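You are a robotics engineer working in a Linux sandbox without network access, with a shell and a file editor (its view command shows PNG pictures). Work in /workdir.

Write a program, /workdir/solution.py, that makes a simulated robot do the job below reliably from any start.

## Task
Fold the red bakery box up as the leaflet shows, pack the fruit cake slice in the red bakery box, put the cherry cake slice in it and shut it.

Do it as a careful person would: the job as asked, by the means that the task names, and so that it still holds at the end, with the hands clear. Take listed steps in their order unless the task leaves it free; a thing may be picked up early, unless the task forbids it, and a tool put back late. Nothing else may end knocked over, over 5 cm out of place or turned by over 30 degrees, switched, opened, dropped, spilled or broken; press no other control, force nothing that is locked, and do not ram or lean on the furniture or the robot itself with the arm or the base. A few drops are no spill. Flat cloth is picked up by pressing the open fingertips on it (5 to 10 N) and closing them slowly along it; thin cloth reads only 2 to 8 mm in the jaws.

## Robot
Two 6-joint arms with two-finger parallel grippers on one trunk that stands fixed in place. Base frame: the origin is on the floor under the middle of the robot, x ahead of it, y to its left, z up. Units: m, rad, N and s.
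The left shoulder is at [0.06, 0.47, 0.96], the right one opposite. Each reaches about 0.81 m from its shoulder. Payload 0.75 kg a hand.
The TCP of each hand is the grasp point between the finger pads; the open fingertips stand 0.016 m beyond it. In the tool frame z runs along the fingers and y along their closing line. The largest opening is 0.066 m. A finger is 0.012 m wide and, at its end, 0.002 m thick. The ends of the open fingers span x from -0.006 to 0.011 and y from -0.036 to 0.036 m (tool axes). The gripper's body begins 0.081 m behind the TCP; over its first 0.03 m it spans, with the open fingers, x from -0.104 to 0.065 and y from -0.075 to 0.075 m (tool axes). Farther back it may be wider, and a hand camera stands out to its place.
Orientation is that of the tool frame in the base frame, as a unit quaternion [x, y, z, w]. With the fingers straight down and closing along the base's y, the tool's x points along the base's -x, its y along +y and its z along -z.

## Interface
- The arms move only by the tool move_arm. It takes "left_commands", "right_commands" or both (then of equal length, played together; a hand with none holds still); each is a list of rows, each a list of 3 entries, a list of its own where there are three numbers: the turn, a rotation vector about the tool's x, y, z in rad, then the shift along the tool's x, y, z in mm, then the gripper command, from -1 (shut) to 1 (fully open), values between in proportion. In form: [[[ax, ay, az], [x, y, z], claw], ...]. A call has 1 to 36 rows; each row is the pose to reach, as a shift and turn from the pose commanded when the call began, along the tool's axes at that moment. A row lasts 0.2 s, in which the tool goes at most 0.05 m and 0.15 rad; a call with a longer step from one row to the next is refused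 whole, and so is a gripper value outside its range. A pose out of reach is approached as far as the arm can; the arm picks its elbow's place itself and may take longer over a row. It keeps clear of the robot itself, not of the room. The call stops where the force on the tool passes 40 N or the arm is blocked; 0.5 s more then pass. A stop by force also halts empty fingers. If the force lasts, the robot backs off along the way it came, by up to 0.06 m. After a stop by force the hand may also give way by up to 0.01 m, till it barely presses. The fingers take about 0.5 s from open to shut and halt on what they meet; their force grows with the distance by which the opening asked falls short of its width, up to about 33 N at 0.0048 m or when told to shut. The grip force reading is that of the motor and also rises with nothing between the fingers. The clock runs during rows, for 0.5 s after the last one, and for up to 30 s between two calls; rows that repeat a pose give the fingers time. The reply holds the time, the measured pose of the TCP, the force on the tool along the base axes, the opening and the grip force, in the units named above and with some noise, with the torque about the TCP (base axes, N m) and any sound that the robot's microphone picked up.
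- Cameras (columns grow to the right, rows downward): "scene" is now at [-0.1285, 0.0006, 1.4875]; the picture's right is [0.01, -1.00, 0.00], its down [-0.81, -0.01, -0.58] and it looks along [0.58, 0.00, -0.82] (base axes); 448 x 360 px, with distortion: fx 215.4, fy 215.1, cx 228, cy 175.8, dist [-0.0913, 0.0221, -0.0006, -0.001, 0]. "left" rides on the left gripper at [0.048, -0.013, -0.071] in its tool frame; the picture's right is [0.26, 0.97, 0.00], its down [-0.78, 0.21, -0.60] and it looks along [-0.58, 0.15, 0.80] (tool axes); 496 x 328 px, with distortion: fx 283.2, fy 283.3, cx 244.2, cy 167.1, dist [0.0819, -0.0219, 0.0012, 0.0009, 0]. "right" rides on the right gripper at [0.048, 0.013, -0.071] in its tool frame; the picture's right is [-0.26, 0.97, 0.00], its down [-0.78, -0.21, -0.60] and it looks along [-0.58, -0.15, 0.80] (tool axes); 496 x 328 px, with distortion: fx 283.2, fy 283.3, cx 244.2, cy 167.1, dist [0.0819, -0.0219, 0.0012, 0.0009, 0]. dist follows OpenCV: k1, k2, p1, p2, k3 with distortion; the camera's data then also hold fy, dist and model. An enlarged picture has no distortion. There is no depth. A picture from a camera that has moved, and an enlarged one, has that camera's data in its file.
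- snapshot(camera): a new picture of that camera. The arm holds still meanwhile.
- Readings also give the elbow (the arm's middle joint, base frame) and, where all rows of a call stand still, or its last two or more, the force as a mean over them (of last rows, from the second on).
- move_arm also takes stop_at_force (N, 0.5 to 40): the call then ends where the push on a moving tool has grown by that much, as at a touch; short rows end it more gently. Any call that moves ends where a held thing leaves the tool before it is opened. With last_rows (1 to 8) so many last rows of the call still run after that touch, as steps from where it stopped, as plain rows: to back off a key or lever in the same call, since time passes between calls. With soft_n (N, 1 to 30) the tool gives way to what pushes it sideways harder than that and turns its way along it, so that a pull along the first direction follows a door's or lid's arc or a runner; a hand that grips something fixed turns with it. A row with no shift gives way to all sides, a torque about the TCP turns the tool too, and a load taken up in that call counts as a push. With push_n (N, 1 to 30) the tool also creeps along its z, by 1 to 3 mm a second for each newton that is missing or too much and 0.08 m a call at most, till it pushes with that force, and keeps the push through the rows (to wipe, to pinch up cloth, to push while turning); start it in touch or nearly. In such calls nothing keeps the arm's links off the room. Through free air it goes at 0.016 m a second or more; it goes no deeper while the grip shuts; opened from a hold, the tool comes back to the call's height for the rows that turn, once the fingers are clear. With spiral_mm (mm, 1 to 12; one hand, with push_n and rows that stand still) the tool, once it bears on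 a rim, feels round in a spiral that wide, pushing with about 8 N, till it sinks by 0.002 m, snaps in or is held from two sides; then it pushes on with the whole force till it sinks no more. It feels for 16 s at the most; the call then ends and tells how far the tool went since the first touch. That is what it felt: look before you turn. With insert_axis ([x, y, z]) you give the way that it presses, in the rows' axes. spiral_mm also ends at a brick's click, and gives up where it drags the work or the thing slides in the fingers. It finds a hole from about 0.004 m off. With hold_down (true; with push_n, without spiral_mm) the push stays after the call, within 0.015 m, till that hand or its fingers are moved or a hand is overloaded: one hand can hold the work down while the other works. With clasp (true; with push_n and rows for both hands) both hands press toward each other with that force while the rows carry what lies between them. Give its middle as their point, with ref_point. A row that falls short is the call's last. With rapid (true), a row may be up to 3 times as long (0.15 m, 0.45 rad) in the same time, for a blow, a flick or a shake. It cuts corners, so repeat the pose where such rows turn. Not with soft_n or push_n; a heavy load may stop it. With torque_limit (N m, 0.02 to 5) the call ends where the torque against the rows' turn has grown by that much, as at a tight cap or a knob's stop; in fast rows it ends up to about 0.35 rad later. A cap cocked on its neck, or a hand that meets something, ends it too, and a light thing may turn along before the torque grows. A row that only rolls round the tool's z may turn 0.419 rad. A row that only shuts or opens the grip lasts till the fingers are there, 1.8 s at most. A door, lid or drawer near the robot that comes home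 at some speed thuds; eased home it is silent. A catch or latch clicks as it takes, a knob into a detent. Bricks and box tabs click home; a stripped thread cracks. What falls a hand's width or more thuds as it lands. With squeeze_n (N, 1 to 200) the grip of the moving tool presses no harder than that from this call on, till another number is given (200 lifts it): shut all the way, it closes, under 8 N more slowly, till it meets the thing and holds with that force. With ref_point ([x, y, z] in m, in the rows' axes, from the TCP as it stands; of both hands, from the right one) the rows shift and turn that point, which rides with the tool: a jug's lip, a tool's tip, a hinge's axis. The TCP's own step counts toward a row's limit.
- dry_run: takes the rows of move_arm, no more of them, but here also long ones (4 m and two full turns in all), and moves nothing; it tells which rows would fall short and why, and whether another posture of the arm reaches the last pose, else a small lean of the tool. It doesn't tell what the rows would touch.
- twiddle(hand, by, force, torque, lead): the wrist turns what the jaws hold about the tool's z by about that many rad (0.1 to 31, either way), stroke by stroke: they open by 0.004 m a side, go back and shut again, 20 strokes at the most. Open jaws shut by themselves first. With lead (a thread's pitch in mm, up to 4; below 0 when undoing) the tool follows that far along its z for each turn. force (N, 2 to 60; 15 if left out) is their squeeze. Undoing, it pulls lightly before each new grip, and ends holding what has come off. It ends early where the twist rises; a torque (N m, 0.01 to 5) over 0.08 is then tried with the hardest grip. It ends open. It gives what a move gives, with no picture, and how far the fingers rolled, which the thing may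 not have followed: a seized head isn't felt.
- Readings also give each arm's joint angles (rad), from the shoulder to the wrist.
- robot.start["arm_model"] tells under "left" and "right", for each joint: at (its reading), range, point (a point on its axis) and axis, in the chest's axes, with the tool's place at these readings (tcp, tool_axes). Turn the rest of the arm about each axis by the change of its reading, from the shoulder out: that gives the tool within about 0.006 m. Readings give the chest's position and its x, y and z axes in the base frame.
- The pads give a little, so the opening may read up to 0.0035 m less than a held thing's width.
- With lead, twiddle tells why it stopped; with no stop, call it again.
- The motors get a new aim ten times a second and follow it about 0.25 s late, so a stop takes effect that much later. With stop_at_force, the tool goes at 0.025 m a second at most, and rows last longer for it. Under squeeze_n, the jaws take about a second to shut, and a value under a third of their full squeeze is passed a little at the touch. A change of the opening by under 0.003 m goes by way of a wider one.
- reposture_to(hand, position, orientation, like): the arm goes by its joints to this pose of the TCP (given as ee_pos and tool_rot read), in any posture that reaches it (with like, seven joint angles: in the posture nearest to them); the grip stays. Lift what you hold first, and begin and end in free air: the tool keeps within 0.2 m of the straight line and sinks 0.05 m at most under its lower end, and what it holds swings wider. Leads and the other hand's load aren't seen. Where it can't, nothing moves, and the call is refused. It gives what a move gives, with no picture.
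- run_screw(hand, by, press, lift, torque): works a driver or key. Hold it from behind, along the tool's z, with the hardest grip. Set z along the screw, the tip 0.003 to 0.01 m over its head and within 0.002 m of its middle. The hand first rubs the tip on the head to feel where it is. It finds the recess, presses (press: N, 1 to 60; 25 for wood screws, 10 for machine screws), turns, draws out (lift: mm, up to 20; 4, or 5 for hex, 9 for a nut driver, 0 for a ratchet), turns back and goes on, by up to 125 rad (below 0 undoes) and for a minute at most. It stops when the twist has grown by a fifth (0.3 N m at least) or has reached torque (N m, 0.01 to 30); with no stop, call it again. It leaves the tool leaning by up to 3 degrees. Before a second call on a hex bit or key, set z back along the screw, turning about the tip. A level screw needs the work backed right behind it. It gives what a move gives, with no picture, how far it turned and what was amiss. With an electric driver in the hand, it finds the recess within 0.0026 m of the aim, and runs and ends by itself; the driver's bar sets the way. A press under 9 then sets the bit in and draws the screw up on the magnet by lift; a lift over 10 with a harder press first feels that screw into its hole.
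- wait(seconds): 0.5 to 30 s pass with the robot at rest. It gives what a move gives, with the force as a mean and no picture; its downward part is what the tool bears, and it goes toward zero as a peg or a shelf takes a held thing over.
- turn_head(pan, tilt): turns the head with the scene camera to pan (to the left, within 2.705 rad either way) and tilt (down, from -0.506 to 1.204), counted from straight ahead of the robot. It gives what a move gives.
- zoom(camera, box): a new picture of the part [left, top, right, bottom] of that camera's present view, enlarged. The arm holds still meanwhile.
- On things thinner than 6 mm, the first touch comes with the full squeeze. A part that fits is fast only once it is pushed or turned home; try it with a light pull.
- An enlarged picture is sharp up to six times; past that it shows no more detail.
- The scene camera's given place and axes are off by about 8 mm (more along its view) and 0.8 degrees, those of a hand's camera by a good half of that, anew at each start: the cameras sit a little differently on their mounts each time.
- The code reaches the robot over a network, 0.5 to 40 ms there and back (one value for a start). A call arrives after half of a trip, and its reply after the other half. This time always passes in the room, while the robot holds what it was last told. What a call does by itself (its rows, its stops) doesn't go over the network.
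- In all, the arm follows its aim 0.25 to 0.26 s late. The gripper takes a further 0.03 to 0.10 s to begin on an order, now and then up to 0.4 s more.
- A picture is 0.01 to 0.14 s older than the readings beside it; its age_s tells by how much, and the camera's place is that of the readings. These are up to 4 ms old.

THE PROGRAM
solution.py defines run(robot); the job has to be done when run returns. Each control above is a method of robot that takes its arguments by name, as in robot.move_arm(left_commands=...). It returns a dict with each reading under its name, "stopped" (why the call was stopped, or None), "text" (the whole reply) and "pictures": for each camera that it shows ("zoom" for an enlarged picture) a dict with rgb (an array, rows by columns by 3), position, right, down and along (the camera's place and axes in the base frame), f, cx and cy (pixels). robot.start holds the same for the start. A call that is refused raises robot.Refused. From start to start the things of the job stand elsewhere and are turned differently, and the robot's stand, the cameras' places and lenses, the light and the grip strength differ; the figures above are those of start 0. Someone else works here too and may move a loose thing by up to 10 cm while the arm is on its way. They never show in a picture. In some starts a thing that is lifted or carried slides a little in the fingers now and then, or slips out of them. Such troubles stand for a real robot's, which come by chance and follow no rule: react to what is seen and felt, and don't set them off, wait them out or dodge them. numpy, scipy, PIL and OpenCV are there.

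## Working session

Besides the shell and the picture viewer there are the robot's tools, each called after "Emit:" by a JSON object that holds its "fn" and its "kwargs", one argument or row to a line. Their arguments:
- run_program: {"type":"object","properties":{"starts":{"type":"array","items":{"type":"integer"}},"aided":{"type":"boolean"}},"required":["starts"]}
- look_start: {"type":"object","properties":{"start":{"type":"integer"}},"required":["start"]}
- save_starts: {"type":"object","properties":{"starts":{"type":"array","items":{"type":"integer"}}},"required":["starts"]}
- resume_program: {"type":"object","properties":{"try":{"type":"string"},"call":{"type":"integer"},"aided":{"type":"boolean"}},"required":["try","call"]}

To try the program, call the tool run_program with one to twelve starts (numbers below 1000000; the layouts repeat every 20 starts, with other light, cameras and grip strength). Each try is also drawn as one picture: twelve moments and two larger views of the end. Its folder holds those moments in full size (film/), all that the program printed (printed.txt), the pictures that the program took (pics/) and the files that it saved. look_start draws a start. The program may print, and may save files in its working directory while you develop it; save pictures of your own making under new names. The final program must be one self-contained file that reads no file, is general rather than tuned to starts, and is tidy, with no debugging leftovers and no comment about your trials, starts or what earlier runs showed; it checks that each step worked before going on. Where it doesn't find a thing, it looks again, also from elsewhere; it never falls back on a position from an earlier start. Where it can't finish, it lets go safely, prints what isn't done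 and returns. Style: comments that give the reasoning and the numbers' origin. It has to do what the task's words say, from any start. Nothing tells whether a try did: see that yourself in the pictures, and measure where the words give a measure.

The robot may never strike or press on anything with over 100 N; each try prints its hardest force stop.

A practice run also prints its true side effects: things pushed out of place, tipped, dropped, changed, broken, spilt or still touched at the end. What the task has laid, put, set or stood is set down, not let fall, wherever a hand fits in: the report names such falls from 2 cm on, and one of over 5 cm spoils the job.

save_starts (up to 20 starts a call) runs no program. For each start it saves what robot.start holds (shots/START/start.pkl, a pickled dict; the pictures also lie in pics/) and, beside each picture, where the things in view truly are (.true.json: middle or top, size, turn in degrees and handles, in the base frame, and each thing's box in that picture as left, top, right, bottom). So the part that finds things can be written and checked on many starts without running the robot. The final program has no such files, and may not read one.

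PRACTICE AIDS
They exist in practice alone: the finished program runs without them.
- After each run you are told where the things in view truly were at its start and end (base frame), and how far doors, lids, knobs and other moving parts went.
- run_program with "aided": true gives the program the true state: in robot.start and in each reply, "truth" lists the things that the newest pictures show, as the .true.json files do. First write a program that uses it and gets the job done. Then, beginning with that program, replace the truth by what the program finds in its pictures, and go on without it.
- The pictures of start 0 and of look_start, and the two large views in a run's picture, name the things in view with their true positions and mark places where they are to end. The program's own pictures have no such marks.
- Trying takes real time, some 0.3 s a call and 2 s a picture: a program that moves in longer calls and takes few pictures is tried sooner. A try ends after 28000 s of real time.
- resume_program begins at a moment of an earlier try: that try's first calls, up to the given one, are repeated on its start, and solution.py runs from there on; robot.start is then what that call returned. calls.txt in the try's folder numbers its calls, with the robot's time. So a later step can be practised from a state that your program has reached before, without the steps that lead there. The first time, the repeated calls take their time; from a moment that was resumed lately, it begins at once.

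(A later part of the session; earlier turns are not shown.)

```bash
              [(72, 131.5), (80, 133.7), (88, 138.7), (96, 146.7), (104, 157), (116, 178), (116, 239.5), (72, 257)]),
    'flap': Panel('lid', (0, 263.2), (1, 0), symmetric([(68, 263.2), (56.5, 307)]))}
NAMES = list(PANELS)
CREASES = NAMES[1:]
RIMS = {name: half_planes(panel.outline) for name, panel in PANELS.items()}
FLAT = dict.fromkeys(CREASES, 0.)
FRONT_WALL = ('front', 'top', 'inner') + FRONT_EARS


def family(name):
    """A panel and all that hangs on it."""
    return (name,) + tuple(m for child in CREASES if PANELS[child].parent == name for m in family(child))


def bent(angles, **new):
    """Angles with some changed. 'roll' stands for the two creases along the front wall's top, which bend as one."""
    if 'roll' in new:
        new['top'] = new['inner'] = new.pop('roll') / 2
    return {**angles, **new}


def angle_of(angles, name):
    return angles['top'] + angles['inner'] if name == 'roll' else angles[name]


def between_states(first, last, count):
    return [{k: first[k] + (last[k] - first[k]) * t for k in first} for t in np.linspace(0, 1, count)]


def exact_frames(angles):
    """For each panel the turn and shift that take the flat blank (z = 0 in mid card) into the box frame."""
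    found = {'floor': (np.eye(3), UP * CARD / 2)}
    for name in CREASES:
        parent, hinge, axis, _ = PANELS[name]
        R, t = found[parent]
        Q = rx(rad(angles[name]) * axis[0]) if axis[0] else ry(rad(angles[name]) * axis[1])
        o = np.array([*hinge, 0.])
        found[name] = R @ Q, t + R @ (o - Q @ o)
    return found


@lru_cache(2000)
def kept_frames(values):
    return exact_frames(dict(zip(CREASES, values)))


def frames(angles):
    return kept_frames(tuple(round(angles[name], 1) for name in CREASES))


def on_panel(angles, name, x, y, z=0.):
    R, t = frames(angles)[name]
    return R @ [x, y, z] + t


def inward(angles, name):
    """The way in which a panel moves as it is folded further."""
    return frames(angles)[name][0][:, 2]


def card_polygons(angles, names=NAMES):
    found = frames(angles)
    return [np.array(PANELS[n].outline) @ found[n][0][:, :2].T + found[n][1] for n in names]


def edge_samples():
    """Points every 4 mm along the blank's cut edges: panel, x, y and the outward direction."""
    rows = []
    for index, name in enumerate(CREASES, 1):
        corners = np.array(PANELS[name].outline)
        for a, b in zip(corners, np.roll(corners, -1, 0)):
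            out = unit([b[1] - a[1], a[0] - b[0]])
            out *= np.sign(out @ (a - corners.mean(0)))
            count = max(1, int(norm(b - a) / 4))
            for p in a + np.outer((np.arange(count) + .5) / count, b - a):
                if any(outside(RIMS[other], p + out * .8) < .01 for other in NAMES if other != name):
                    continue
                if name != 'inner' or out[1] > -.9 or not 24 < abs(p[0]) < 61:
                    rows.append([index, *p, *out])
                elif 27 < abs(p[0]) < 58:  # a tab
                    rows.append([index, *(p + out * 3), *out])
    for side in (1, -1):  # the slots in the floor
        for x in side * np.arange(27, 59, 4.):
            rows += [[0, x, -66.2, 0, -1], [0, x, -70.2, 0, 1]]
        rows += [[0, side * 24, -68.2, side, 0], [0, side * 60.5, -68.2, -side, 0]] * 2
    return np.array(rows)


EDGES = edge_samples()


def edge_points(angles, eye, rows=EDGES, face=None):
    """Edge samples in the box frame, on the face that is turned to the eye.

    Also gives their outward directions, their panels' normals and how squarely the eye looks on these."""
    found, index = exact_frames(angles), rows[:, 0].astype(int)
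    R, t = [np.array([found[name][k] for name in NAMES])[index] for k in (0, 1)]
    points, normals = R[:, :, 0] * rows[:, 1:2] + R[:, :, 1] * rows[:, 2:3] + t, R[:, :, 2]
    facing = ((eye - points) * normals).sum(1) / norm(eye - points, axis=1)
    face = np.sign(facing) if face is None else face
    return (points + normals * face[:, None] * CARD / 2, R[:, :, 0] * rows[:, 3:4] + R[:, :, 1] * rows[:, 4:5],
            normals, facing)


def outline(angles):
    return edge_points(angles, UP * 500)[0]


def hidden(angles, eye, points):
    """Which edge samples lie behind another panel."""
    behind = np.zeros(len(points), bool)
    for index, (name, (R, t)) in enumerate(exact_frames(angles).items()):
        e, q = (eye - t) @ R, (points - t) @ R
        s = e[2] / (e[2] - q[:, 2] + 1e-9)
        crossing = e + (q - e) * s[:, None]
        behind |= (EDGES[:, 0] != index) & (s > 0) & (q[:, 2] * e[2] < 0) & (outside(RIMS[name], crossing) < 1)
    return behind


EOF
cat > c_vision.py <<'EOF'
# ---------------------------------------------------------------------------------------------------- pictures

# A camera is the robot's own record of a picture, with its place and axes in whatever frame is in use.
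AXES = ('right', 'down', 'along')


def axes_of(camera):
    return np.column_stack([camera[k] for k in AXES])


def carried(camera, R, position):
    return {**camera, 'position': position, **dict(zip(AXES, (R @ axes_of(camera)).T))}


def nudged(camera, shift, turn):
    return carried(camera, rotation(turn), camera['position'] + shift)


def seen_from(camera, R, origin):
    """A camera given in the base frame (m), in the frame with these axes and origin (mm)."""
    return carried(camera, R.T, R.T @ (camera['position'] - origin) * 1000)


def project(camera, points):
    x, y, z = np.moveaxis((np.asarray(points, float) - camera['position']) @ axes_of(camera), -1, 0)
    x, y = x / z, y / z
    if 'dist' in camera:
        k1, k2, p1, p2, _ = camera['dist']
        r = np.minimum(x * x + y * y, 2.5)
        k = 1 + k1 * r + k2 * r * r
        x, y = x * k + 2 * p1 * x * y + p2 * (r + 2 * x * x), y * k + p1 * (r + 2 * y * y) + 2 * p2 * x * y
    return np.stack([camera['cx'] + camera['f'] * x, camera['cy'] + camera.get('fy', camera['f']) * y], -1)


def edge_normals(camera, points, tangents, outward):
    """Where points of edges show, and the outward direction across each edge there."""
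    at = project(camera, points)
    t = project(camera, points + tangents * .4) - at
    n = t[..., ::-1] * [1, -1] / (norm(t, axis=-1, keepdims=True) + 1e-9)
    return at, n * np.sign((n * (project(camera, points + outward * .4) - at)).sum(-1, keepdims=True))


def sample(image, at, border=None):
    at = at.astype(np.float32)
    mode = {'borderMode': cv2.BORDER_REPLICATE} if border is None else {'borderValue': border}
    return cv2.remap(image, at[..., 0], at[..., 1], cv2.INTER_LINEAR, **mode)


def smooth(rgb, sigma):
    return cv2.GaussianBlur(rgb.astype(np.float32), (0, 0), sigma)


def robot_mask(rgb):
    """The robot is dark grey: under half as bright as the table or the card, and not red like card in shadow."""
    f = smooth(rgb, 1)
    dark = (f.max(2) < .5 * np.percentile(f.max(2), 85)) & (f[..., 0] < 1.5 * f[..., 1] + 8)
    solid = cv2.morphologyEx(dark.astype(np.uint8), cv2.MORPH_OPEN, np.ones((7, 7), np.uint8))
    return cv2.dilate(solid, np.ones((9, 9), np.uint8)).astype(np.float32)


def steepest(gradient, peaks, offsets):
    """The middle of each gradient peak, to a fraction of a pixel."""
    weights = np.maximum(gradient, 0) ** 2 * (np.abs(np.arange(len(offsets)) - peaks[:, None]) <= 4)
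    return (weights * offsets).sum(1) / (weights.sum(1) + 1e-9)


def robust_step(J, residuals, state, scales, trust):
    """A least-squares step that lets go of outliers. `state` is in units of its own standard deviations."""
    step = np.zeros(len(state))
    for scale in scales:
        weights = trust / (1 + ((residuals + J @ step) / scale) ** 2) ** 2 / scale ** 2
        information = J.T @ (J * weights[:, None]) + np.eye(len(state))
        step = -np.linalg.solve(information, J.T @ (weights * residuals) + state)
    return step, information


def find_card_edges(camera, angles, redness, robot, reach):
    """Looks across each visible edge of the model for the place where the red falls off."""
    eye = camera['position']
    points, outward, normals, facing = edge_points(angles, eye)
    at, across = edge_normals(camera, points, np.cross(normals, outward), outward)
    inside = ((at > 2) & (at < np.array(redness.shape[::-1]) - 3)).all(1) & ((points - eye) @ camera['along'] > 25)
    i = np.flatnonzero(inside & (np.abs(facing) > .15) & ~hidden(angles, eye, points))
    if not len(i):
        return i, at[i], across[i], facing[i]
    offsets = np.arange(-reach - 2, reach + 2.01, .5)
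    lines = at[i, None] + across[i, None] * offsets[:, None]
    profile, covered, offsets = sample(redness, lines), sample(robot, lines, 1), offsets[3:-3]
    level, inner = np.percentile(profile.max(1), 70), profile[:, :-6]
    drop = (inner - profile[:, 6:]) / (np.abs(inner + .25 * level) + 1e-6)
    drop *= (covered[:, :-6] + covered[:, 6:] < .5) & (inner > .3 * level)
    peaks = np.argmax(np.minimum(drop, .6) * (1 - .4 * np.abs(offsets) / reach), 1)
    found = at[i] + across[i] * steepest(profile[:, 2:-4] - profile[:, 4:-2], peaks, offsets)[:, None]
    good = drop[np.arange(len(i)), peaks] > .25
    return i[good], found[good], across[i][good], np.sign(facing[i][good])


def fit_mount(camera, width):
    """Corrects a hand camera's place in the tool frame by the edges of the fingers, which it always sees."""
    rows = []
    for side in (1, -1):
        y = width / 2 - .1
        for u in np.linspace(2, 30, 12):
            rows.append([(8.25 + .2 * u, side * (y + 1.9 + .42 * u), 15.9 - u), (.2, side * .42, -1), (1, 0, .3)])
            rows.append([(-1.65 - .35 * u, side * (y + .1 * u), 15.9 - u), (-.35, side * .1, -1), (0, -side, 0)])
        rows += [[(x, side * y, 15.9), (1, 0, 0), (0, -side, 0)] for x in np.linspace(.3, 6.3, 6)]
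    points, tangents, outward = np.array(rows).transpose(1, 0, 2)
    light = np.log(smooth(camera['rgb'].max(2), .7) + 15)

    def corrected(x):  # the mounts are off by some 4 mm and 0.3 degrees
        return nudged(camera, x[:3] * 4, x[3:] * .005)

    x = np.zeros(6)
    for reach in (40, 25, 15, 8, 4, 3, 3):
        at, across = edge_normals(corrected(x), points, tangents, outward)
        offsets = np.arange(-reach, reach + .01, .5)
        profile = sample(light, at[:, None] + across[:, None] * offsets[:, None])
        rise = profile[:, 2:] - profile[:, :-2]
        residuals = -steepest(np.exp(profile[:, 2:]) - np.exp(profile[:, :-2]), rise.argmax(1), offsets[1:-1])
        usable = (rise.max(1) > .1) & (at[:, 0] > 5) & (at < np.array(light.shape[::-1]) - 6).all(1)
        J = np.column_stack([((project(corrected(x + e * .02), points) - at) * across).sum(1) / .02 for e in np.eye(6)])
        x = x + robust_step(J, residuals, x, np.maximum(.6, reach / 2 * .75 ** np.arange(8)), usable)[0]
    return {k: corrected(x)[k] for k in ('position',) + AXES}


class Silhouette:
    """Rates crease angles by how well the card's outline covers the red in a picture.

    Unlike the fit of edges this needs no good first guess."""

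    def __init__(self, camera, angles, creases):
        rgb, self.eye, self.axes = camera['rgb'], camera['position'], axes_of(camera)
        self.f, self.centre = camera['f'] / 2, np.array([camera['cx'], camera['cy']]) / 2
        r, g, b = smooth(rgb, .7).transpose(2, 0, 1)
        red = (r > 1.4 * g) & (g - b < .2 * (r - b))  # wood and cake have more green than blue
        evidence = ((2 * red - 1) * (1 - robot_mask(rgb))).astype(np.float32)
        grid = np.stack(np.meshgrid(np.arange(rgb.shape[1] // 2), np.arange(rgb.shape[0] // 2)), -1)
        rays = np.dstack([(grid - self.centre) / self.f, np.ones(grid.shape[:2])])
        self.evidence = sample(evidence, project(camera, self.eye + rays @ self.axes.T), 0)
        self.moving = [n for n in NAMES if any(n in family('top' if c == 'roll' else c) for c in creases)]
        self.evidence[self.cover(angles, [n for n in NAMES if n not in self.moving])] = 0
        distance = norm(np.vstack(card_polygons(angles, self.moving)).mean(0) - self.eye)
        self.evidence *= (distance / self.f) ** 2

    def cover(self, angles, names):
        mask = np.zeros(self.evidence.shape, np.uint8)
        for polygon in card_polygons(angles, names):
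            p = (polygon - self.eye) @ self.axes
            ahead = p[:, 2] > 20
            if not ahead.all():  # only the part in front of the camera is drawn
                cut = ahead != np.roll(ahead, -1)
                a, b = p[cut], np.roll(p, -1, 0)[cut]
                p = np.vstack([p[ahead], a + (b - a) * (20 - a[:, 2:]) / (b - a)[:, 2:]])
            if len(p):
                fill_hull(mask, p[:, :2] / p[:, 2:] * self.f + self.centre)
        return mask > 0

    def score(self, angles):
        """The red less the other colours under the moving panels, in square mm."""
        return float(self.evidence[self.cover(angles, self.moving)].sum())


def fill_hull(mask, pixels):
    cv2.fillConvexPoly(mask, cv2.convexHull(np.round(pixels * 16).astype(np.int32)), 1, shift=4)


# How far each crease can stand open or overbent when it is left alone.
ANGLE_RANGE = {'roll': 184, 'flap': 120, 'wingR': 120, 'wingL': 120}


def best_angles(silhouettes, expected, creases):
    """The angles of these creases that fit the pictures best, and the function that rates any others."""
    def score(angles):
        return sum(s.score(angles) for s in silhouettes)

    def merit(angles):  # where the pictures don't tell, a slight bias keeps an angle at what was expected
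        return score(angles) - 4 * sum(abs(angle_of(angles, c) - angle_of(expected, c)) for c in creases)

    best = expected
    # Creases in a row can make up for each other, so neighbours are searched together: widely, then finely.
    groups = list(zip(creases, creases[1:])) or [creases]
    for wide, group in product((True, False), groups):
        ticks = [np.arange(0, ANGLE_RANGE.get(c, 96) + 1, 8) if wide else angle_of(best, c) + np.arange(-6, 7, 2)
                 for c in group]
        best = max([best] + [bent(best, **dict(zip(group, values))) for values in product(*ticks)], key=merit)
    return best, score


class TopView:
    """A picture redrawn as seen from above, true to scale at one height, with its colours sorted.

    Columns run along the base's x and rows along its y. Colours are taken relative to the grey table, which
    removes exposure and colour cast. `hue` is about 0.06 on the card, 0.33 on the fruit cake, 0.54 on the board
    and 0.8 on the cherry cake."""

    def __init__(self, camera, low, high, scale, z=0.):
        self.low, self.scale, self.z = np.array(low, float), scale, z
        self.eye = (camera['position'] - UP * TABLE) * 1000
        self.xy = np.stack(np.meshgrid(*[np.arange(a, b, scale) for a, b in zip(low, high)]), -1)
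        points = np.dstack([self.xy / 1000, np.full(self.xy.shape[:2], TABLE + z / 1000)])
        rgb = sample(smooth(camera['rgb'], .6), project(camera, points), 0) + 1
        x_at_trunk = self.eye[0] + (self.xy[..., 0] - self.eye[0]) * (self.eye[2] - TRUNK_Z) / (self.eye[2] - z)
        rgb[x_at_trunk < TRUNK_X + 6] = 1
        top = rgb.max(2)
        grey = (top < 1.35 * rgb.min(2)) & (top > 15)
        if not grey.any():
            raise Stuck('the table is not in view')
        self.rgb = rgb / np.median(rgb[grey & (top > .7 * np.percentile(top[grey], 75))], 0)
        r, g, b = self.rgb.transpose(2, 0, 1)
        self.level = self.rgb.max(2)
        self.tint = 1 - self.rgb.min(2) / self.level
        self.hue = (g - b) / np.maximum(r - b, .02)
        self.red = (self.tint > .33) & (self.hue < .24) & (r > g) & (self.level > .25)
        self.dark = (self.level < .62) & (self.tint < .25)

    def pixels(self, points):
        spread = (self.eye[2] - self.z) / (self.eye[2] - points[:, 2:])
        return (self.eye[:2] + (points[:, :2] - self.eye[:2]) * spread - self.low) / self.scale

    def cover(self, shapes, pose):
        mask = np.zeros(self.red.shape, np.uint8)
        for points in shapes:
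            fill_hull(mask, self.pixels(placed(points, pose)))
        return mask > 0

    def grown(self, mask, *steps):
        """A mask grown (or, below 0, shrunk) by these distances in turn."""
        for mm in steps:
            disc = cv2.getStructuringElement(cv2.MORPH_ELLIPSE, (2 * round(abs(mm) / self.scale) + 1,) * 2)
            mask = (cv2.dilate if mm > 0 else cv2.erode)(mask.astype(np.uint8), disc) > 0
        return mask

    def match(self, evidence, shapes, near):
        """The place where convex shapes, turned as in `near`, cover most evidence and have least around them."""
        corners = [self.pixels(placed(points, near)) for points in shapes]
        margin = 12 / self.scale + 2
        low = np.floor(np.vstack(corners).min(0) - margin)
        w, h = (np.vstack(corners).max(0) - low + margin + 1).astype(int)
        template = np.zeros((h, w), np.uint8)
        for pixels in corners:
            fill_hull(template, pixels - low)
        ring = self.grown(template, 12) & (template == 0)
        weights = (template - ring * min(1.5, template.sum() / ring.sum())).astype(np.float32)
        padded = np.pad(evidence.astype(np.float32), [(h // 2,) * 2, (w // 2,) * 2])
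        _, score, _, (i, j) = cv2.minMaxLoc(cv2.matchTemplate(padded, weights, cv2.TM_CCORR))
        shrink = (self.eye[2] - np.vstack(shapes)[:, 2].mean()) / (self.eye[2] - self.z)
        pose = np.r_[near[:2] + ([i - w // 2, j - h // 2] - low) * self.scale * shrink, near[2]]
        under = padded[j:j + h, i:i + w][template > 0]
        return score, pose, (under > 0).mean(), (under < 0).mean()

    def search(self, evidence, shapes, near, span, step):
        """The best pose within `span` degrees of `near`, and the shares of it that are borne out and belied."""
        for turns in (np.arange(-span, span + 1, step), np.linspace(-.7, .7, 7) * step):
            _, near, seen, belied = max((self.match(evidence, shapes, near + UP * turn) for turn in rad(turns)),
                                        key=lambda found: found[0])
        return near, seen, belied

    def find_box(self, angles, near, span):
        return self.search(self.red * 1. - (~self.red & ~self.dark), card_polygons(angles), near, span, 6)

    def find_board(self):
        warm, grey = (self.tint > .25) & (self.hue > .24), (self.tint < .15) & ~self.dark
        return self.search(warm * 1. - grey, [cuboid(BOARD)], np.r_[self.xy.mean((0, 1)), 0], 90, 10)

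    def cake(self, kind):
        """1 where the colour is that of this slice, -1 where it is not, and 0 on raisins, icing and the robot."""
        if kind == 'fruit':
            own = (self.tint > .3) & (self.hue > .18) & (self.hue < .44) & (self.level < 1)
        else:
            own = (self.tint > .28) & (self.hue > .64) & (self.level > .85)
        return own * 1. - (~own & ~self.dark & (self.level > .5))

    def hull(self, mask):
        return half_planes(cv2.approxPolyDP(cv2.convexHull(self.xy[mask].astype(np.float32)), 3, True)[:, 0])

    def find_table(self, known):
        """The table's outline: the grey patch that the known things lie on, without its narrow outgrowths."""
        grey = (self.tint < .15) & (self.level > .72) | self.grown(known, 8) & ~self.dark
        return self.hull(part_with(self.grown(grey, -32, 32), known))

    def find_leaflet(self, known):
        """The ground that the leaflet hides, found by the red pictures on it; None if it is not in view."""
        printed = self.grown(self.red & ~self.grown(known, 14), -4, 4)
        if printed.sum() * self.scale ** 2 < 800:
            return None
        white = (self.level > 1.22) & (self.tint < .3) | (self.rgb[..., 2] > 1.08 * self.rgb[..., 0]) & (self.level > 1)
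        paper = self.grown(white, -4, 4) & ~self.grown(known, 8)
        return self.hull(part_with(self.grown(printed, 70), printed) & (paper | self.grown(printed, 25)))


def part_with(mask, seed):
    """The connected part of a mask that holds most of the seed."""
    if not (seed & mask).any():
        raise Stuck('the table is not in view')
    labels = cv2.connectedComponents(mask.astype(np.uint8))[1]
    return labels == np.bincount(labels[seed & mask]).argmax()


def fit_slice(camera, pose, z):
    """Sharpens the pose of a slice that lies at height z by the change of colour across its edges.

    The camera is in the base frame (m). Gives the pose and the mean contrast along the two long top edges."""
    camera = seen_from(camera, rz(pose[2]), np.r_[pose[:2] / 1000, TABLE + z / 1000])
    colour, robot, half = np.log(smooth(camera['rgb'], .8) + 25), robot_mask(camera['rgb']), np.array(SLICE) / 2
    rows = []
    for axis, side in product((1, 0), (1, -1)):
        out, along = np.eye(3)[axis] * side, np.eye(3)[1 - axis]
        ticks = np.linspace(-.9, .9, 16 if axis else 8) * half[1 - axis]
        for height in [SLICE[2]] + [0] * int(camera['position'] @ out > half[axis] + 25):
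            rows += [(out * half[axis] + along * t + UP * height, along, out) for t in ticks]
    points, tangents, outward = np.array(rows).transpose(1, 0, 2)
    across = edge_normals(camera, points, tangents, outward)[1] * 1.5
    shifts = np.array(list(product(range(-14, 15, 2), range(-14, 15), rad(np.arange(-7.5, 8, 1.5)))))
    at = project(camera, np.array([placed(points, shift) for shift in shifts]))
    change = (sample(colour, at + across) - sample(colour, at - across)) * (sample(robot, at, 1) < .5)[..., None]
    # Averaging along stretches of four points cancels raisins and grain; the cap keeps one edge from ruling.
    contrast = np.minimum(norm(change.reshape(len(shifts), -1, 4, 3).mean(2), axis=2), .35)
    best = np.argmax(contrast.sum(1) - .002 * (shifts[:, :2] ** 2).sum(1))
    long_top = ((points[:, 2] > 0) & (outward[:, 1] != 0))[::4]
    return np.r_[placed(shifts[best], pose)[:2], pose[2] + shifts[best, 2]], contrast[best, long_top].mean()


EOF
cat > d_world.py <<'EOF'
# --------------------------------------------------------------------------------------------------- the filter

# The state: the box's pose, its creases, the scene camera's shift and turn, and for each arm its joints' offsets
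# (6), a shift and turn of the whole (6), the joints' give under load (4) and a shift and turn that fade as the arm
# moves on (6). The spreads follow the stated errors: 8 mm and 0.8 degrees, and some mm and 2 to 6 degrees.
BOX, ANGLES, SCENE = slice(0, 3), slice(3, 17), slice(17, 23)
ARM = {'left': slice(23, 45), 'right': slice(45, 67)}
ARM_SPREAD = np.r_[.015, .02, .025, [.045] * 3, 9, 9, 7, [.008] * 3, .002, .004, .02, .02, [1.5] * 3, [.009] * 3]
SPREAD = np.r_[18, 18, .06, [.3] * 14, [7] * 3, [.011] * 3, ARM_SPREAD, ARM_SPREAD]


class World:
    """A Kalman filter for where the box, its panels, the fingertips and the cameras truly are."""

    def __init__(self):
        self.x, self.P, self.mount = np.zeros(len(SPREAD)), np.diag(SPREAD ** 2), {}

    @property
    def pose(self):
        return self.x[BOX].copy()

    def box(self, x=None):
        x = self.x if x is None else x
        return rz(x[2]), np.r_[x[:2] / 1000, TABLE]

    def angles(self, x=None):
        return dict(zip(CREASES, (self.x if x is None else x)[ANGLES].tolist()))

    def expect(self, angles, spread):
        for name, angle in angles.items():
            i = ANGLES.start + CREASES.index(name)
            self.P[i, :] = self.P[:, i] = 0
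            self.x[i], self.P[i, i] = angle, spread ** 2

    def box_may_have_moved(self, mm):
        self.P[BOX, BOX] += np.diag([mm, mm, mm / 160]) ** 2

    def arm_moved(self, hand, way):
        i, kept = np.arange(ARM[hand].stop - 6, ARM[hand].stop), np.exp(-way / 1.5)
        self.x[i] *= kept
        self.P[i, :] *= kept
        self.P[:, i] *= kept
        self.P[i, i] += (1 - kept ** 2) * ARM_SPREAD[-6:] ** 2

    def tcp(self, hand, q, x=None):
        """The true pose of the TCP at these joint readings."""
        a = (self.x if x is None else x)[ARM[hand]]
        load = gravity(hand, q)[1:5] - [5, 3, 0, 0]  # counted from a middling posture
        p, R = forward(hand, q + a[:6] + np.r_[0, a[12:16] * load, 0])
        return p + (a[6:9] + a[16:19]) / 1000, rotation(a[9:12] + a[19:22]) @ R

    def tips(self, hand, q):
        """The true pose of the fingertips in the box frame."""
        (p, R), (Rb, origin) = self.tcp(hand, q), self.box()
        return Rb.T @ ((p - origin) * 1000 + R @ TIP), Rb.T @ R

    def rough_joints(self, hand, p, R):
        """Joint readings for any number of fingertip poses in the box frame, without the give under load."""
        a, (Rb, origin) = self.x[ARM[hand]], self.box()
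        p = origin + ((p - R @ TIP) @ Rb.T - a[6:9] - a[16:19]) / 1000
        return inverse(hand, p, rotation(-a[9:12] - a[19:22]) @ Rb @ R) - a[:6]

    def joints(self, hand, p, R, near):
        """The joint readings at which the fingertips truly have this pose in the box frame."""
        q, (Rb, origin) = self.rough_joints(hand, p, R), self.box()
        q = q if np.abs(q - near).max() < 1.5 else near
        p, R, lever = origin + Rb @ (p - R @ TIP) / 1000, Rb @ R, np.array([1, 1, 1, .2, .2, .2])
        for _ in range(8):
            at, turned = self.tcp(hand, q)
            error = np.r_[p - at, rotvec(R @ turned.T)] * lever
            if np.abs(error).max() < 1e-4:
                break
            J = jacobian(hand, q) * lever[:, None]
            q = q + np.clip(np.linalg.solve(J.T @ J + 1e-6 * np.eye(6), J.T @ error), -.3, .3)
        if np.abs(error).max() > 2e-3 or (q < Q_LOW + .02).any() or (q > Q_HIGH - .02).any() or q[2] < .3:
            raise Stuck(f'the {hand} hand does not reach')
        return q

    def camera(self, name, picture, q=None, x=None):
        """A picture's camera with its true place and axes in the base frame."""
        if name == 'scene':
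            error = (self.x if x is None else x)[SCENE]
            return nudged(picture, error[:3] / 1000, error[3:])
        p, R = self.tcp(name, q, x)
        return carried({**picture, **self.mount[name]}, R, p + R @ self.mount[name]['position'] / 1000)

    def camera_in_box(self, name, picture, q=None, x=None):
        return seen_from(self.camera(name, picture, q, x), *self.box(x))

    def derivatives(self, function, *parts):
        """The derivatives of a function of the state by the parts of the state that it depends on."""
        now, steps = function(self.x), np.diag(.01 * np.sqrt(np.diag(self.P)))
        H = np.zeros((len(now), len(self.x)))
        for j in np.r_[parts]:
            H[:, j] = (function(self.x + steps[j]) - now) / steps[j, j]
        return H

    def felt(self, hand, q, point, z):
        """Takes in that a point of the tool touches something z over the table, unless that is hard to believe."""
        def height(x):
            p, R = self.tcp(hand, q, x)
            return (p[2:] - TABLE) * 1000 + R[2] @ point

        H, error = self.derivatives(height, ARM[hand])[0], z - height(self.x)[0]
        variance = H @ self.P @ H + .7 ** 2
        if abs(error) < 3 * np.sqrt(variance) + 2:
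            gain = self.P @ H / variance
            self.x, self.P = self.x + gain * error, self.P - np.outer(gain, gain) * variance

    def fit(self, name, picture, q, reach):
        """Takes in the card's edges in a picture, looking for them up to `reach` pixels from where they are due."""
        r, g, b = smooth(picture['rgb'], .7).transpose(2, 0, 1)
        redness, robot = r - (g + b) / 2, robot_mask(picture['rgb'])
        first = self.camera_in_box(name, picture, q)

        def shown(x):  # all that one picture can tell: the camera's pose in the box frame, and the creases
            camera = self.camera_in_box(name, picture, q, x)
            return np.r_[camera['position'], 100 * rotvec(axes_of(camera) @ axes_of(first).T), x[ANGLES]]

        H = self.derivatives(shown, BOX, SCENE if name == 'scene' else ARM[name])
        H[6:, ANGLES] = np.eye(len(CREASES))
        root = np.linalg.cholesky(H @ self.P @ H.T + 1e-6 * np.eye(len(H)))
        gain, z = self.P @ H.T @ np.linalg.inv(root).T, np.zeros(len(H))
        for pixels in [reach] + [n for n in (25, 15, 8, 5, 3, 3) if n < reach]:
            x = self.x + gain @ z
            camera = self.camera_in_box(name, picture, q, x)
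            i, found, across, face = find_card_edges(camera, self.angles(x), redness, robot, pixels)
            if len(i) < 8:
                return

            def misses(d):
                moved, angles = nudged(camera, d[:3], d[3:6] / 100), dict(zip(CREASES, x[ANGLES] + d[6:]))
                points = edge_points(angles, moved['position'], EDGES[i], face)[0]
                return ((project(moved, points) - found) * across).sum(1)

            residuals = misses(np.zeros(len(z)))
            J = np.column_stack([(misses(e * .02) - residuals) / .02 for e in np.eye(len(z))]) @ root
            # Neighbouring samples share their errors, so each counts a quarter.
            step, information = robust_step(J, residuals, z, np.maximum(.8, pixels / 2 * .8 ** np.arange(8)), .25)
            z = z + step
        self.x = self.x + gain @ z
        self.P = self.P - gain @ (np.eye(len(z)) - np.linalg.inv(information)) @ gain.T


EOF
cat > e_planner.py <<'EOF'
# ------------------------------------------------------------------------------------------------- the planner

# A waypoint in the box frame: fingertip pose, gripper command, the creases' angles at that moment, what the fingers
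# may touch, the force to press with, and how far the box has been carried along.
Way = namedtuple('Way', 'p R claw angles touch force carried', defaults=((), ZERO, None))
# Something to keep clear of: its outline, its height, and how far it draws back per mm of height.
Block = namedtuple('Block', 'planes top lean')


class Paths:
    """A family of hand paths (cost, waypoints) that would all do one job, stacked for testing them at once."""

    def __init__(self, paths):
        groups = {}
        for path in paths:
            groups.setdefault(len(path[1]), []).append(path)
        self.groups = [(group, np.array([[w.p for w in ways] for _, ways in group]),
                        np.array([[w.R for w in ways] for _, ways in group])) for group in groups.values()]


class Option:
    """A path that one arm reaches."""

    def __init__(self, cost, hand, ways, joints, rough):
        self.cost, self.hand, self.ways, self.joints, self.rough = cost, hand, ways, joints, rough
        self.spheres, self.gap = None, np.inf


def apart(first, second):
    return (cdist(first[:, :3], second[:, :3]) - first[:, 3:] - second[:, 3]).min()


def crowding(gap):
    return .12 * np.maximum(0, 25 - gap)


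class Planner:
    """Chooses among paths and finds ways through free air. A cost of 1 is about 30 degrees of needless lean."""

    def __init__(self, world):
        self.world, self.blocks, self.table, self.failed = world, {}, None, []

    def spheres(self, hand, q, claw, pose=None):
        """Hand and forearm as spheres in the box frame."""
        (p, R), (Rb, origin) = pose or self.world.tips(hand, q), self.world.box()
        shape = hand_spheres(round(opening(claw)))
        elbow = Rb.T @ (SHOULDER[hand] + rz(q[0]) @ ry(q[1]) @ UPPER_ARM - origin) * 1000
        wrist = p - R[:, 2] * (WRIST_TO_TCP * 1000 + TIP[2])
        forearm = np.c_[wrist + np.outer(np.linspace(.1, 1, 8), elbow - wrist), np.full(8, 30.)]
        return np.vstack([np.c_[shape[:, :3] @ R.T + p, shape[:, 3]], forearm])

    def distance(self, name, points):
        planes, top, lean = self.blocks[name]
        out, over = outside(planes, points) + lean * points[:, 2], points[:, 2] - top
        return np.hypot(np.maximum(out, 0), np.maximum(over, 0)) + np.minimum(np.maximum(out, over), 0)

    def room(self, pose, rim):
        """The clearance of the card's rim with the box at a pose. A flat lid may slide in under the trunk's top."""
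        points = placed(rim, pose)
        return min([self.distance(name, points).min() for name in self.blocks]
                   + [points[points[:, 2] > 60, 0].min(initial=999) - TRUNK_X - 15, -outside(self.table, pose) - 70])

    def gaps(self, spheres, angles, touch=(), carried_to=None):
        """An arm's clearance from each thing. The fingers are allowed a little closer than the rest."""
        n, centres, r = FINGER_SPHERES, spheres[:, :3], spheres[:, 3]
        base, low = placed(centres, self.world.pose), centres[:, 2] - r
        trunk = np.hypot(np.maximum(base[:, 0] - TRUNK_X, 0), np.maximum(base[:, 2] - TRUNK_Z, 0)) - r
        found = {'trunk': trunk.min() - 12, 'table': low[n:].min()}
        if 'table' not in touch:
            found['table'] = min(found['table'], low[:n].min() + 6)
        elif centres[:n, 2].min() < 10:
            found['table edge'] = -outside(self.table, base[:n][centres[:n, 2] < 10]).max() - 5
        for name in self.blocks:
            found[name] = (self.distance(name, base) - r)[n if name in touch else 0:].min()
        if carried_to is not None:
            centres = (centres - [*carried_to[:2], 0]) @ rz(carried_to[2])
        for name, (R, t) in frames(angles).items():
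            if R[2, 2] < .9999 or t[2] > 2:  # a panel that lies flat counts as table
                local = (centres - t) @ R
                gap = np.hypot(np.maximum(outside(RIMS[name], local), 0), local[:, 2]) - CARD / 2 - r
                found[name] = gap[n:].min() if name in touch else min(gap[n:].min(), gap[:n].min() + 3)
        return found

    def options(self, hands, paths, sight=1.):
        """The paths that an arm reaches, the best first. `sight` is the worth of having the card in view."""
        found, rim = [], outline(self.world.angles())[::4]
        # A margin from the stops, from the stretched elbow and from the straight wrist, where the arm is unsteady.
        low = np.maximum(Q_LOW + .12, [-9, -9, .5, -2.3, .25, -9])
        high = np.minimum(Q_HIGH - .12, [9, 9, 9, 2.3, 9, 9])
        for (group, P, R), hand in product((paths if isinstance(paths, Paths) else Paths(paths)).groups, hands):
            Q, mount = self.world.rough_joints(hand, P, R), self.world.mount[hand]
            reached = ((Q > low) & (Q < high)).all((1, 2)) & (np.abs(np.diff(Q, axis=1)).max((1, 2)) < 2.2)
            costs = (np.array([cost for cost, _ in group]) + 4 * np.maximum(0, .85 - Q[..., 2].min(1))
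                     + 3 * np.maximum(0, .6 - Q[..., 4].min(1)) + np.abs(Q[..., 3::2]).max(1) @ [.3, .12])
            for tried in self.failed:  # what has just failed gives way to something a little different
                if tried.hand == hand:
                    costs += .35 * ((norm(P[:, 1] - tried.ways[1].p, axis=1) < 12)
                                    & (norm(R[:, 1] - tried.ways[1].R, axis=(1, 2)) < .15))
            for i in np.flatnonzero(reached):
                if sight:
                    x, y, z = (((rim - P[i, 1]) @ R[i, 1] + TIP - mount['position']) @ axes_of(mount)).T
                    seen = (z > 30) & (np.abs(x) < .8 * z) & (y > -.55 * z) & (y < .25 * z)
                    costs[i] += 2 * sight * np.exp(-np.minimum(1, 150 / z[seen]).sum() / 10)
                rough = ROUGH_HAND[:, :3] @ R[i].transpose(0, 2, 1) + P[i][:, None]
                found.append(Option(costs[i], hand, group[i][1], Q[i], rough))
        return sorted(found, key=lambda option: option.cost)

    def clear(self, option):
        """Whether an option keeps clear of the room and the box. A narrow passage adds to its cost."""
        if option.spheres is None:
            option.spheres = []
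            for way, q in zip(option.ways[::-1], option.joints[::-1]):
                spheres = self.spheres(option.hand, q, way.claw, (way.p, way.R))
                option.spheres.insert(0, spheres)
                option.gap = min(option.gap, *self.gaps(spheres, way.angles, way.touch, way.carried).values())
                if option.gap < 3:
                    break
            option.cost += .25 * max(0, 14 - option.gap)
        return option.gap >= 3

    def best(self, options):
        found = min(islice(filter(self.clear, options), 12), key=lambda option: option.cost, default=None)
        if found is None:
            raise Stuck('no hand reaches')
        return found

    def pair(self, firsts, seconds, together=False, least=8., upto=None):
        """The best two options of different hands that keep clear of each other, and their cost.

        The second stands at its last waypoint while the first passes its waypoints (`upto` so many), unless they
        move together."""
        best, limit, radii = None, 7., ROUGH_HAND[:, 3:] + ROUGH_HAND[:, 3]
        for hand in HANDS:
            others = [b for b in seconds if b.hand != hand]
            if not others:
                continue
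            rough = np.array([b.rough if together else b.rough[-1:] for b in others])
            costs = np.array([b.cost for b in others])
            for a in firsts:
                if a.hand != hand or a.cost + costs.min() > limit or not self.clear(a):
                    continue
                near = np.flatnonzero(a.cost + costs < limit)
                if not len(near):
                    continue
                gaps = np.min([cdist(rough[near, k * together].reshape(-1, 3), at).reshape(-1, *radii.shape) - radii
                               for k, at in enumerate(a.rough[:upto])], axis=(0, 2, 3))
                bounds, tries = np.where(gaps > least + 6, a.cost + costs[near] + crowding(gaps - 8), np.inf), 0
                for j in np.argsort(bounds):
                    b = others[near[j]]
                    if bounds[j] >= limit or tries > 12:
                        break
                    if not self.clear(b):
                        costs[near[j]] = np.inf
                        continue
                    tries += 1
                    gap = min(map(apart, a.spheres[:upto], b.spheres if together else repeat(b.spheres[-1])))
                    cost = a.cost + b.cost + crowding(gap)
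                    if gap >= least and cost < limit:
                        best, limit = (a, b), cost - .1
        if best is None:
            raise Stuck('no room for both hands')
        return limit, best

    def route(self, hand, start, goal, claws, other):
        """Joint angles from start to goal that keep clear of the room, the box and the other arm, or None."""
        angles = self.world.angles()

        def raised(q, height):
            p, R = forward(hand, q)
            new = inverse(hand, p + UP * height, R)
            fine = np.abs(new - q).max() < .9 and new[2] > .45 and new[4] > .2 and (np.abs(new) < Q_HIGH - .05)[3:].all()
            return new if fine else q - [0, height / .45, 0, 0, 0, 0]

        def backed(q):
            p, R = forward(hand, q)
            new = inverse(hand, p - R[:, 2] * .04, R)
            return new if np.abs(new - q).max() < .6 else q

        def gap(q, claw):
            spheres = self.spheres(hand, q, claw)
            return min(apart(spheres, other) - 5, *self.gaps(spheres, angles).values())

        if apart(self.spheres(hand, goal, claws[1]), other) < 6:
            return None
        first, last = gap(start, claws[0]), gap(goal, claws[1])
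        detours = ([[], [raised(goal, .06)]] + [[raised(start, h), raised(goal, h)] for h in (.06, .12, .2)]
                   + [[raised(start, h), PARKED[hand] - [0, lift, 0, 0, 0, 0], raised(goal, h)]
                      for lift in (0, .3) for h in (.08, .2)]
                   + [[backed(start), raised(backed(start), h), raised(backed(goal), h), backed(goal)]
                      for h in (.06, .15)])
        for margin, detour in product((20, 8, 0), detours):
            line = joint_line(hand, [start] + detour + [goal])
            # Near its ends the way can be no wider than it is there. The jaws take four rows to move.
            if all(gap(q, claw) > min(margin, first - 2 + 4 * i, last - 2 + 4 * (len(line) - i))
                   for i, q in enumerate(line[:-1], 1) for claw in set(claws[i > 4:])):
                return line
        return None


def joint_line(hand, corners):
    """Straight lines in joint space, in steps that fit a row."""
    line = []
    for a, b in zip(corners, corners[1:]):
        (p0, R0), (p1, R1) = forward(hand, a), forward(hand, b)
        count = int(max(norm(p1 - p0) / .04, norm(rotvec(R1 @ R0.T)) / .135, np.abs(b - a).max() / .15)) + 1
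        line += list(np.linspace(a, b, count + 1)[1:])
    return line


EOF
cat > f_rig.py <<'EOF'
# ----------------------------------------------------------------------------------------------- moving, looking

def blend(first, second, t):
    """A pose between two poses."""
    return first[0] + (second[0] - first[0]) * t, rotation(rotvec(second[1] @ first[1].T) * t) @ first[1]


def spans(first, second, shift, turn):
    return max(norm(second[0] - first[0]) / shift, norm(rotvec(second[1] @ first[1].T)) / turn)


class Rig:
    """Moves the fingertips to true poses in the box frame, making up for the arms' errors, sag and friction."""

    def __init__(self, robot):
        self.robot, self.reply, self.world = robot, robot.start, World()
        self.planner = Planner(self.world)
        self.scene = {k: v for k, v in robot.start['pictures']['scene'].items() if k != 'rgb'}
        self.q = {h: self.read_joints(h) for h in HANDS}
        self.aim = dict(self.q)  # the joint readings last aimed at
        self.command = {h: forward(h, q - sag_and_friction(h, q)[0]) for h, q in self.q.items()}
        self.heading = {h: np.zeros(6) for h in HANDS}  # the way each joint last turned, from -1 to 1
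        self.goal = {}  # the pose in the box frame last aimed at, while it holds
        self.claw, self.force = dict.fromkeys(HANDS, 1.), dict.fromkeys(HANDS, ZERO)
        self.clicks = 0

    def read_joints(self, hand):
        """The joint readings, sharpened by the tool's pose, which is given to more digits."""
        q = np.delete(self.reply[hand + '_joint angles'], 2) * SIGNS[hand]
        (p, R), (p0, R0), J = read_pose(self.reply, hand), forward(hand, q), jacobian(hand, q)
        weighted = J.T * np.repeat([.0002, .002], 3) ** -2.
        return q + np.linalg.solve(weighted @ J + np.eye(6) / .001 ** 2, weighted @ np.r_[p - p0, rotvec(R @ R0.T)])

    def take(self, reply):
        self.reply = reply
        self.clicks += sum(line.count('click') for line in reply['text'].split('\n') if line.startswith('heard'))
        for hand in HANDS:
            q = self.read_joints(hand)
            self.world.arm_moved(hand, norm(q - self.q[hand]))
            self.q[hand] = q

    def tips(self, hand):
        return self.world.tips(hand, self.q[hand])

    def width(self, hand):
        return self.reply[hand + '_grip_width'] * 1000

    def borne(self, hand):
        """The force with which the tool presses down."""
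        return self.reply[hand + '_ft_force'][2]

    def wait(self, seconds):
        self.take(self.robot.wait(seconds=seconds))

    def move(self, **arguments):
        self.take(self.robot.move_arm(**arguments))
        if self.reply['stopped'] or 'out of reach' in self.reply['text']:
            reason = self.reply['stopped'] or 'a pose was out of reach'
            for hand in HANDS:
                self.restate(hand)
            raise Stuck(reason)

    def restate(self, hand):
        """Rows count from the commanded pose, which a stop changes: this makes it a known one again."""
        q = self.q[hand]
        p, R = forward(hand, q - sag_and_friction(hand, q)[0])
        try:
            self.take(self.robot.reposture_to(hand=hand, position=p.tolist(),
                                              orientation=Rotation.from_matrix(R).as_quat().tolist(),
                                              like=np.insert(q * SIGNS[hand], 2, 0).tolist()))
        except self.robot.Refused:
            p, R = read_pose(self.reply, hand)
        self.command[hand], self.aim[hand], self.heading[hand], self.force[hand] = (p, R), q, np.zeros(6), ZERO
        self.goal.pop(hand, None)

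    def commanded(self, hand, q, force, shoulder):
        """The pose to command so that the joints come to read q while the tool presses with this force."""
        give = jacobian(hand, q)[:3].T @ self.world.box()[0] @ force / STIFFNESS
        if shoulder > 0:
            give[1] = max(give[1], 0)
        q = q + give
        self.heading[hand] = np.clip(self.heading[hand] + (q - self.aim[hand]) / .002, -1, 1)
        if shoulder:
            self.heading[hand][1:3] = shoulder, 0
        self.aim[hand], self.force[hand] = q, force
        sag, friction = sag_and_friction(hand, q)
        return forward(hand, q - sag + friction * self.heading[hand])

    def play(self, paths, shoulder=0):
        """Plays lists of (joints, claw, force) for one hand or both."""
        rows, last = {h: [] for h in paths}, dict(self.command)
        for i in range(max(map(len, paths.values()))):
            steps = {h: path[min(i, len(path) - 1)] for h, path in paths.items()}
            poses = {h: self.commanded(h, q, force, shoulder) for h, (q, _, force) in steps.items()}
            count = int(max(spans(last[h], poses[h], .048, .145) for h in paths)) + 1  # within a row's limits
            for h in paths:
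                rows[h] += [(*blend(last[h], poses[h], (k + 1) / count), steps[h][1]) for k in range(count)]
            last = poses
        for i in range(0, max(map(len, rows.values())), 36):
            arguments = {}
            for h in rows:
                (p0, R0), part = self.command[h], rows[h][i:i + 36]
                arguments[h + '_commands'] = [[rotvec(R0.T @ R).tolist(), (R0.T @ (p - p0) * 1000).tolist(),
                                               float(np.clip(claw, -1, 1))] for p, R, claw in part]
                self.command[h], self.claw[h] = part[-1][:2], part[-1][2]
            self.move(**arguments)

    def follow(self, ways, shift=20., turn=.13):
        """Straight lines through each hand's waypoints; two hands pass theirs together."""
        at = {h: Way(*(self.goal.get(h) or self.tips(h)), self.claw[h], None, force=self.force[h]) for h in ways}
        q, paths = dict(self.q), {h: [] for h in ways}
        for step in zip(*ways.values()):
            to = dict(zip(ways, step))
            count = int(max(max(spans(at[h], to[h], shift, turn), norm(to[h].force - at[h].force) / 8) for h in ways))
            for h, t in product(ways, np.linspace(0, 1, count + 2)[1:]):
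                a, b = at[h], to[h]
                q[h] = self.world.joints(h, *blend(a, b, t), q[h])
                paths[h].append((q[h], a.claw + (b.claw - a.claw) * t, a.force + (b.force - a.force) * t))
            at = to
        self.goal.update({h: at[h][:2] for h in ways})
        self.play(paths)

    def do(self, option, first, last, **pace):
        self.follow({option.hand: option.ways[first:last]}, **pace)

    def creep(self, hand, start, steps, shoulder):
        """Small steps (shift, force, claw) from the joints `start`, for working within a millimetre of the table.

        A joint that turns back jumps by its friction, so the elbow stays still, the shoulder only bears down (1)
        or rises (-1), and the base joint and the wrist do the rest."""
        def tip(q):
            p, R = forward(hand, q)
            return p + R @ TIP / 1000

        free, axes_used = np.array([1, shoulder < 0, 0, .3, 1, 0]), 2 + (shoulder < 0)
        q, path = start + [0, .004 * (shoulder > 0), 0, 0, 0, 0], []
        origin = tip(q)
        for shift, force, claw in steps:
            for _ in range(3):
                axes, points = chain(hand, q)[2:]
                error = origin + self.world.box()[0] @ shift / 1000 - tip(q)
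                J = np.cross(axes, tip(q) - points).T * free
                q = q + free * (np.linalg.pinv(J[:axes_used]) @ error[:axes_used])
            path.append((q, claw, force))
        self.goal.pop(hand, None)
        self.play({hand: path}, shoulder)

    def grip(self, hand, claw, **limits):
        self.claw[hand] = claw
        self.move(**{hand + '_commands': [[[0, 0, 0], [0, 0, 0], float(claw)]]}, **limits)

    def travel(self, goals):
        """Through free air to each hand's (joints, claw): at once if the arms keep apart, else one by one."""
        planner, orders = self.planner, [list(goals.items()), list(goals.items())[::-1]]
        # Where each hand is in the other's way, one is parked first.
        orders += [[(order[1][0], (PARKED[order[1][0]], order[1][1][1]))] + order for order in orders if len(order) == 2]
        for order in orders:
            at, legs = {h: (self.aim[h], self.claw[h]) for h in HANDS}, []
            for h, (q, claw) in order:
                line = planner.route(h, at[h][0], q, (at[h][1], claw), planner.spheres(OTHER[h], *at[OTHER[h]]))
                if line is None:
                    break
                legs.append({h: [(x, claw, ZERO) for x in line]})
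                at[h] = q, claw
            else:
                break
        else:
            raise Stuck('no free way for the arms')
        if len(legs) == 2:
            both = {**legs[0], **legs[1]}
            if all(apart(*[planner.spheres(h, *path[min(i, len(path) - 1)][:2]) for h, path in both.items()]) > 20
                   for i in range(max(map(len, both.values())))):
                legs = [both]
        for leg in legs:
            for h in leg:
                self.goal.pop(h, None)
            self.play(leg)

    def ready(self, *options, parked=()):
        """Brings hands to the first waypoints of their options, and parks others."""
        goals = {o.hand: (self.world.joints(o.hand, *o.ways[0][:2], o.joints[0]), o.ways[0].claw) for o in options}
        goals.update({h: (PARKED[h], 1.) for h in parked if np.abs(self.aim[h] - PARKED[h]).max() > .02})
        if goals:
            self.travel(goals)

    def touched(self, hand, z, width=0.):
        """Tells the filter that the lower fingertip rests on something z over the table."""
        corners = SHUT_FINGERS[:8] + np.outer(np.repeat([1, -1], 4), [0, width / 2, 0])
        self.world.felt(hand, self.q[hand], TIP + corners[np.argmin(corners @ self.tips(hand)[1][2])], z)

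    def snapshot(self, name):
        return self.robot.snapshot(camera=name)['pictures'][name]

    def zoom(self, xy, half):
        """An enlarged picture of the scene, `half` pixels to either side of a place on the table."""
        size = np.array([half, .8 * half])
        middle = project(self.world.camera('scene', self.scene), np.r_[xy / 1000, TABLE + .02])
        middle = np.clip(middle, size, [447, 359] - size)
        box = np.r_[middle - size, middle + size].astype(int).tolist()
        return self.robot.zoom(camera='scene', box=box)['pictures']['zoom']

    def picture(self, name, half=70):
        """A picture of the box, and the joints it was taken at."""
        if name == 'scene':
            return name, self.zoom(placed(np.array([0, 50, 0]), self.world.pose)[:2], half), None
        return name, self.snapshot(name), self.q[name]

    def look(self, name, reach=12):
        self.world.fit(*self.picture(name), reach)

    def calibrate(self, hand, picture):
        p, R = read_pose(self.reply, hand)
        self.world.mount[hand] = fit_mount(seen_from(picture, R, p), self.width(hand))


EOF
```

```text
(no output)
```

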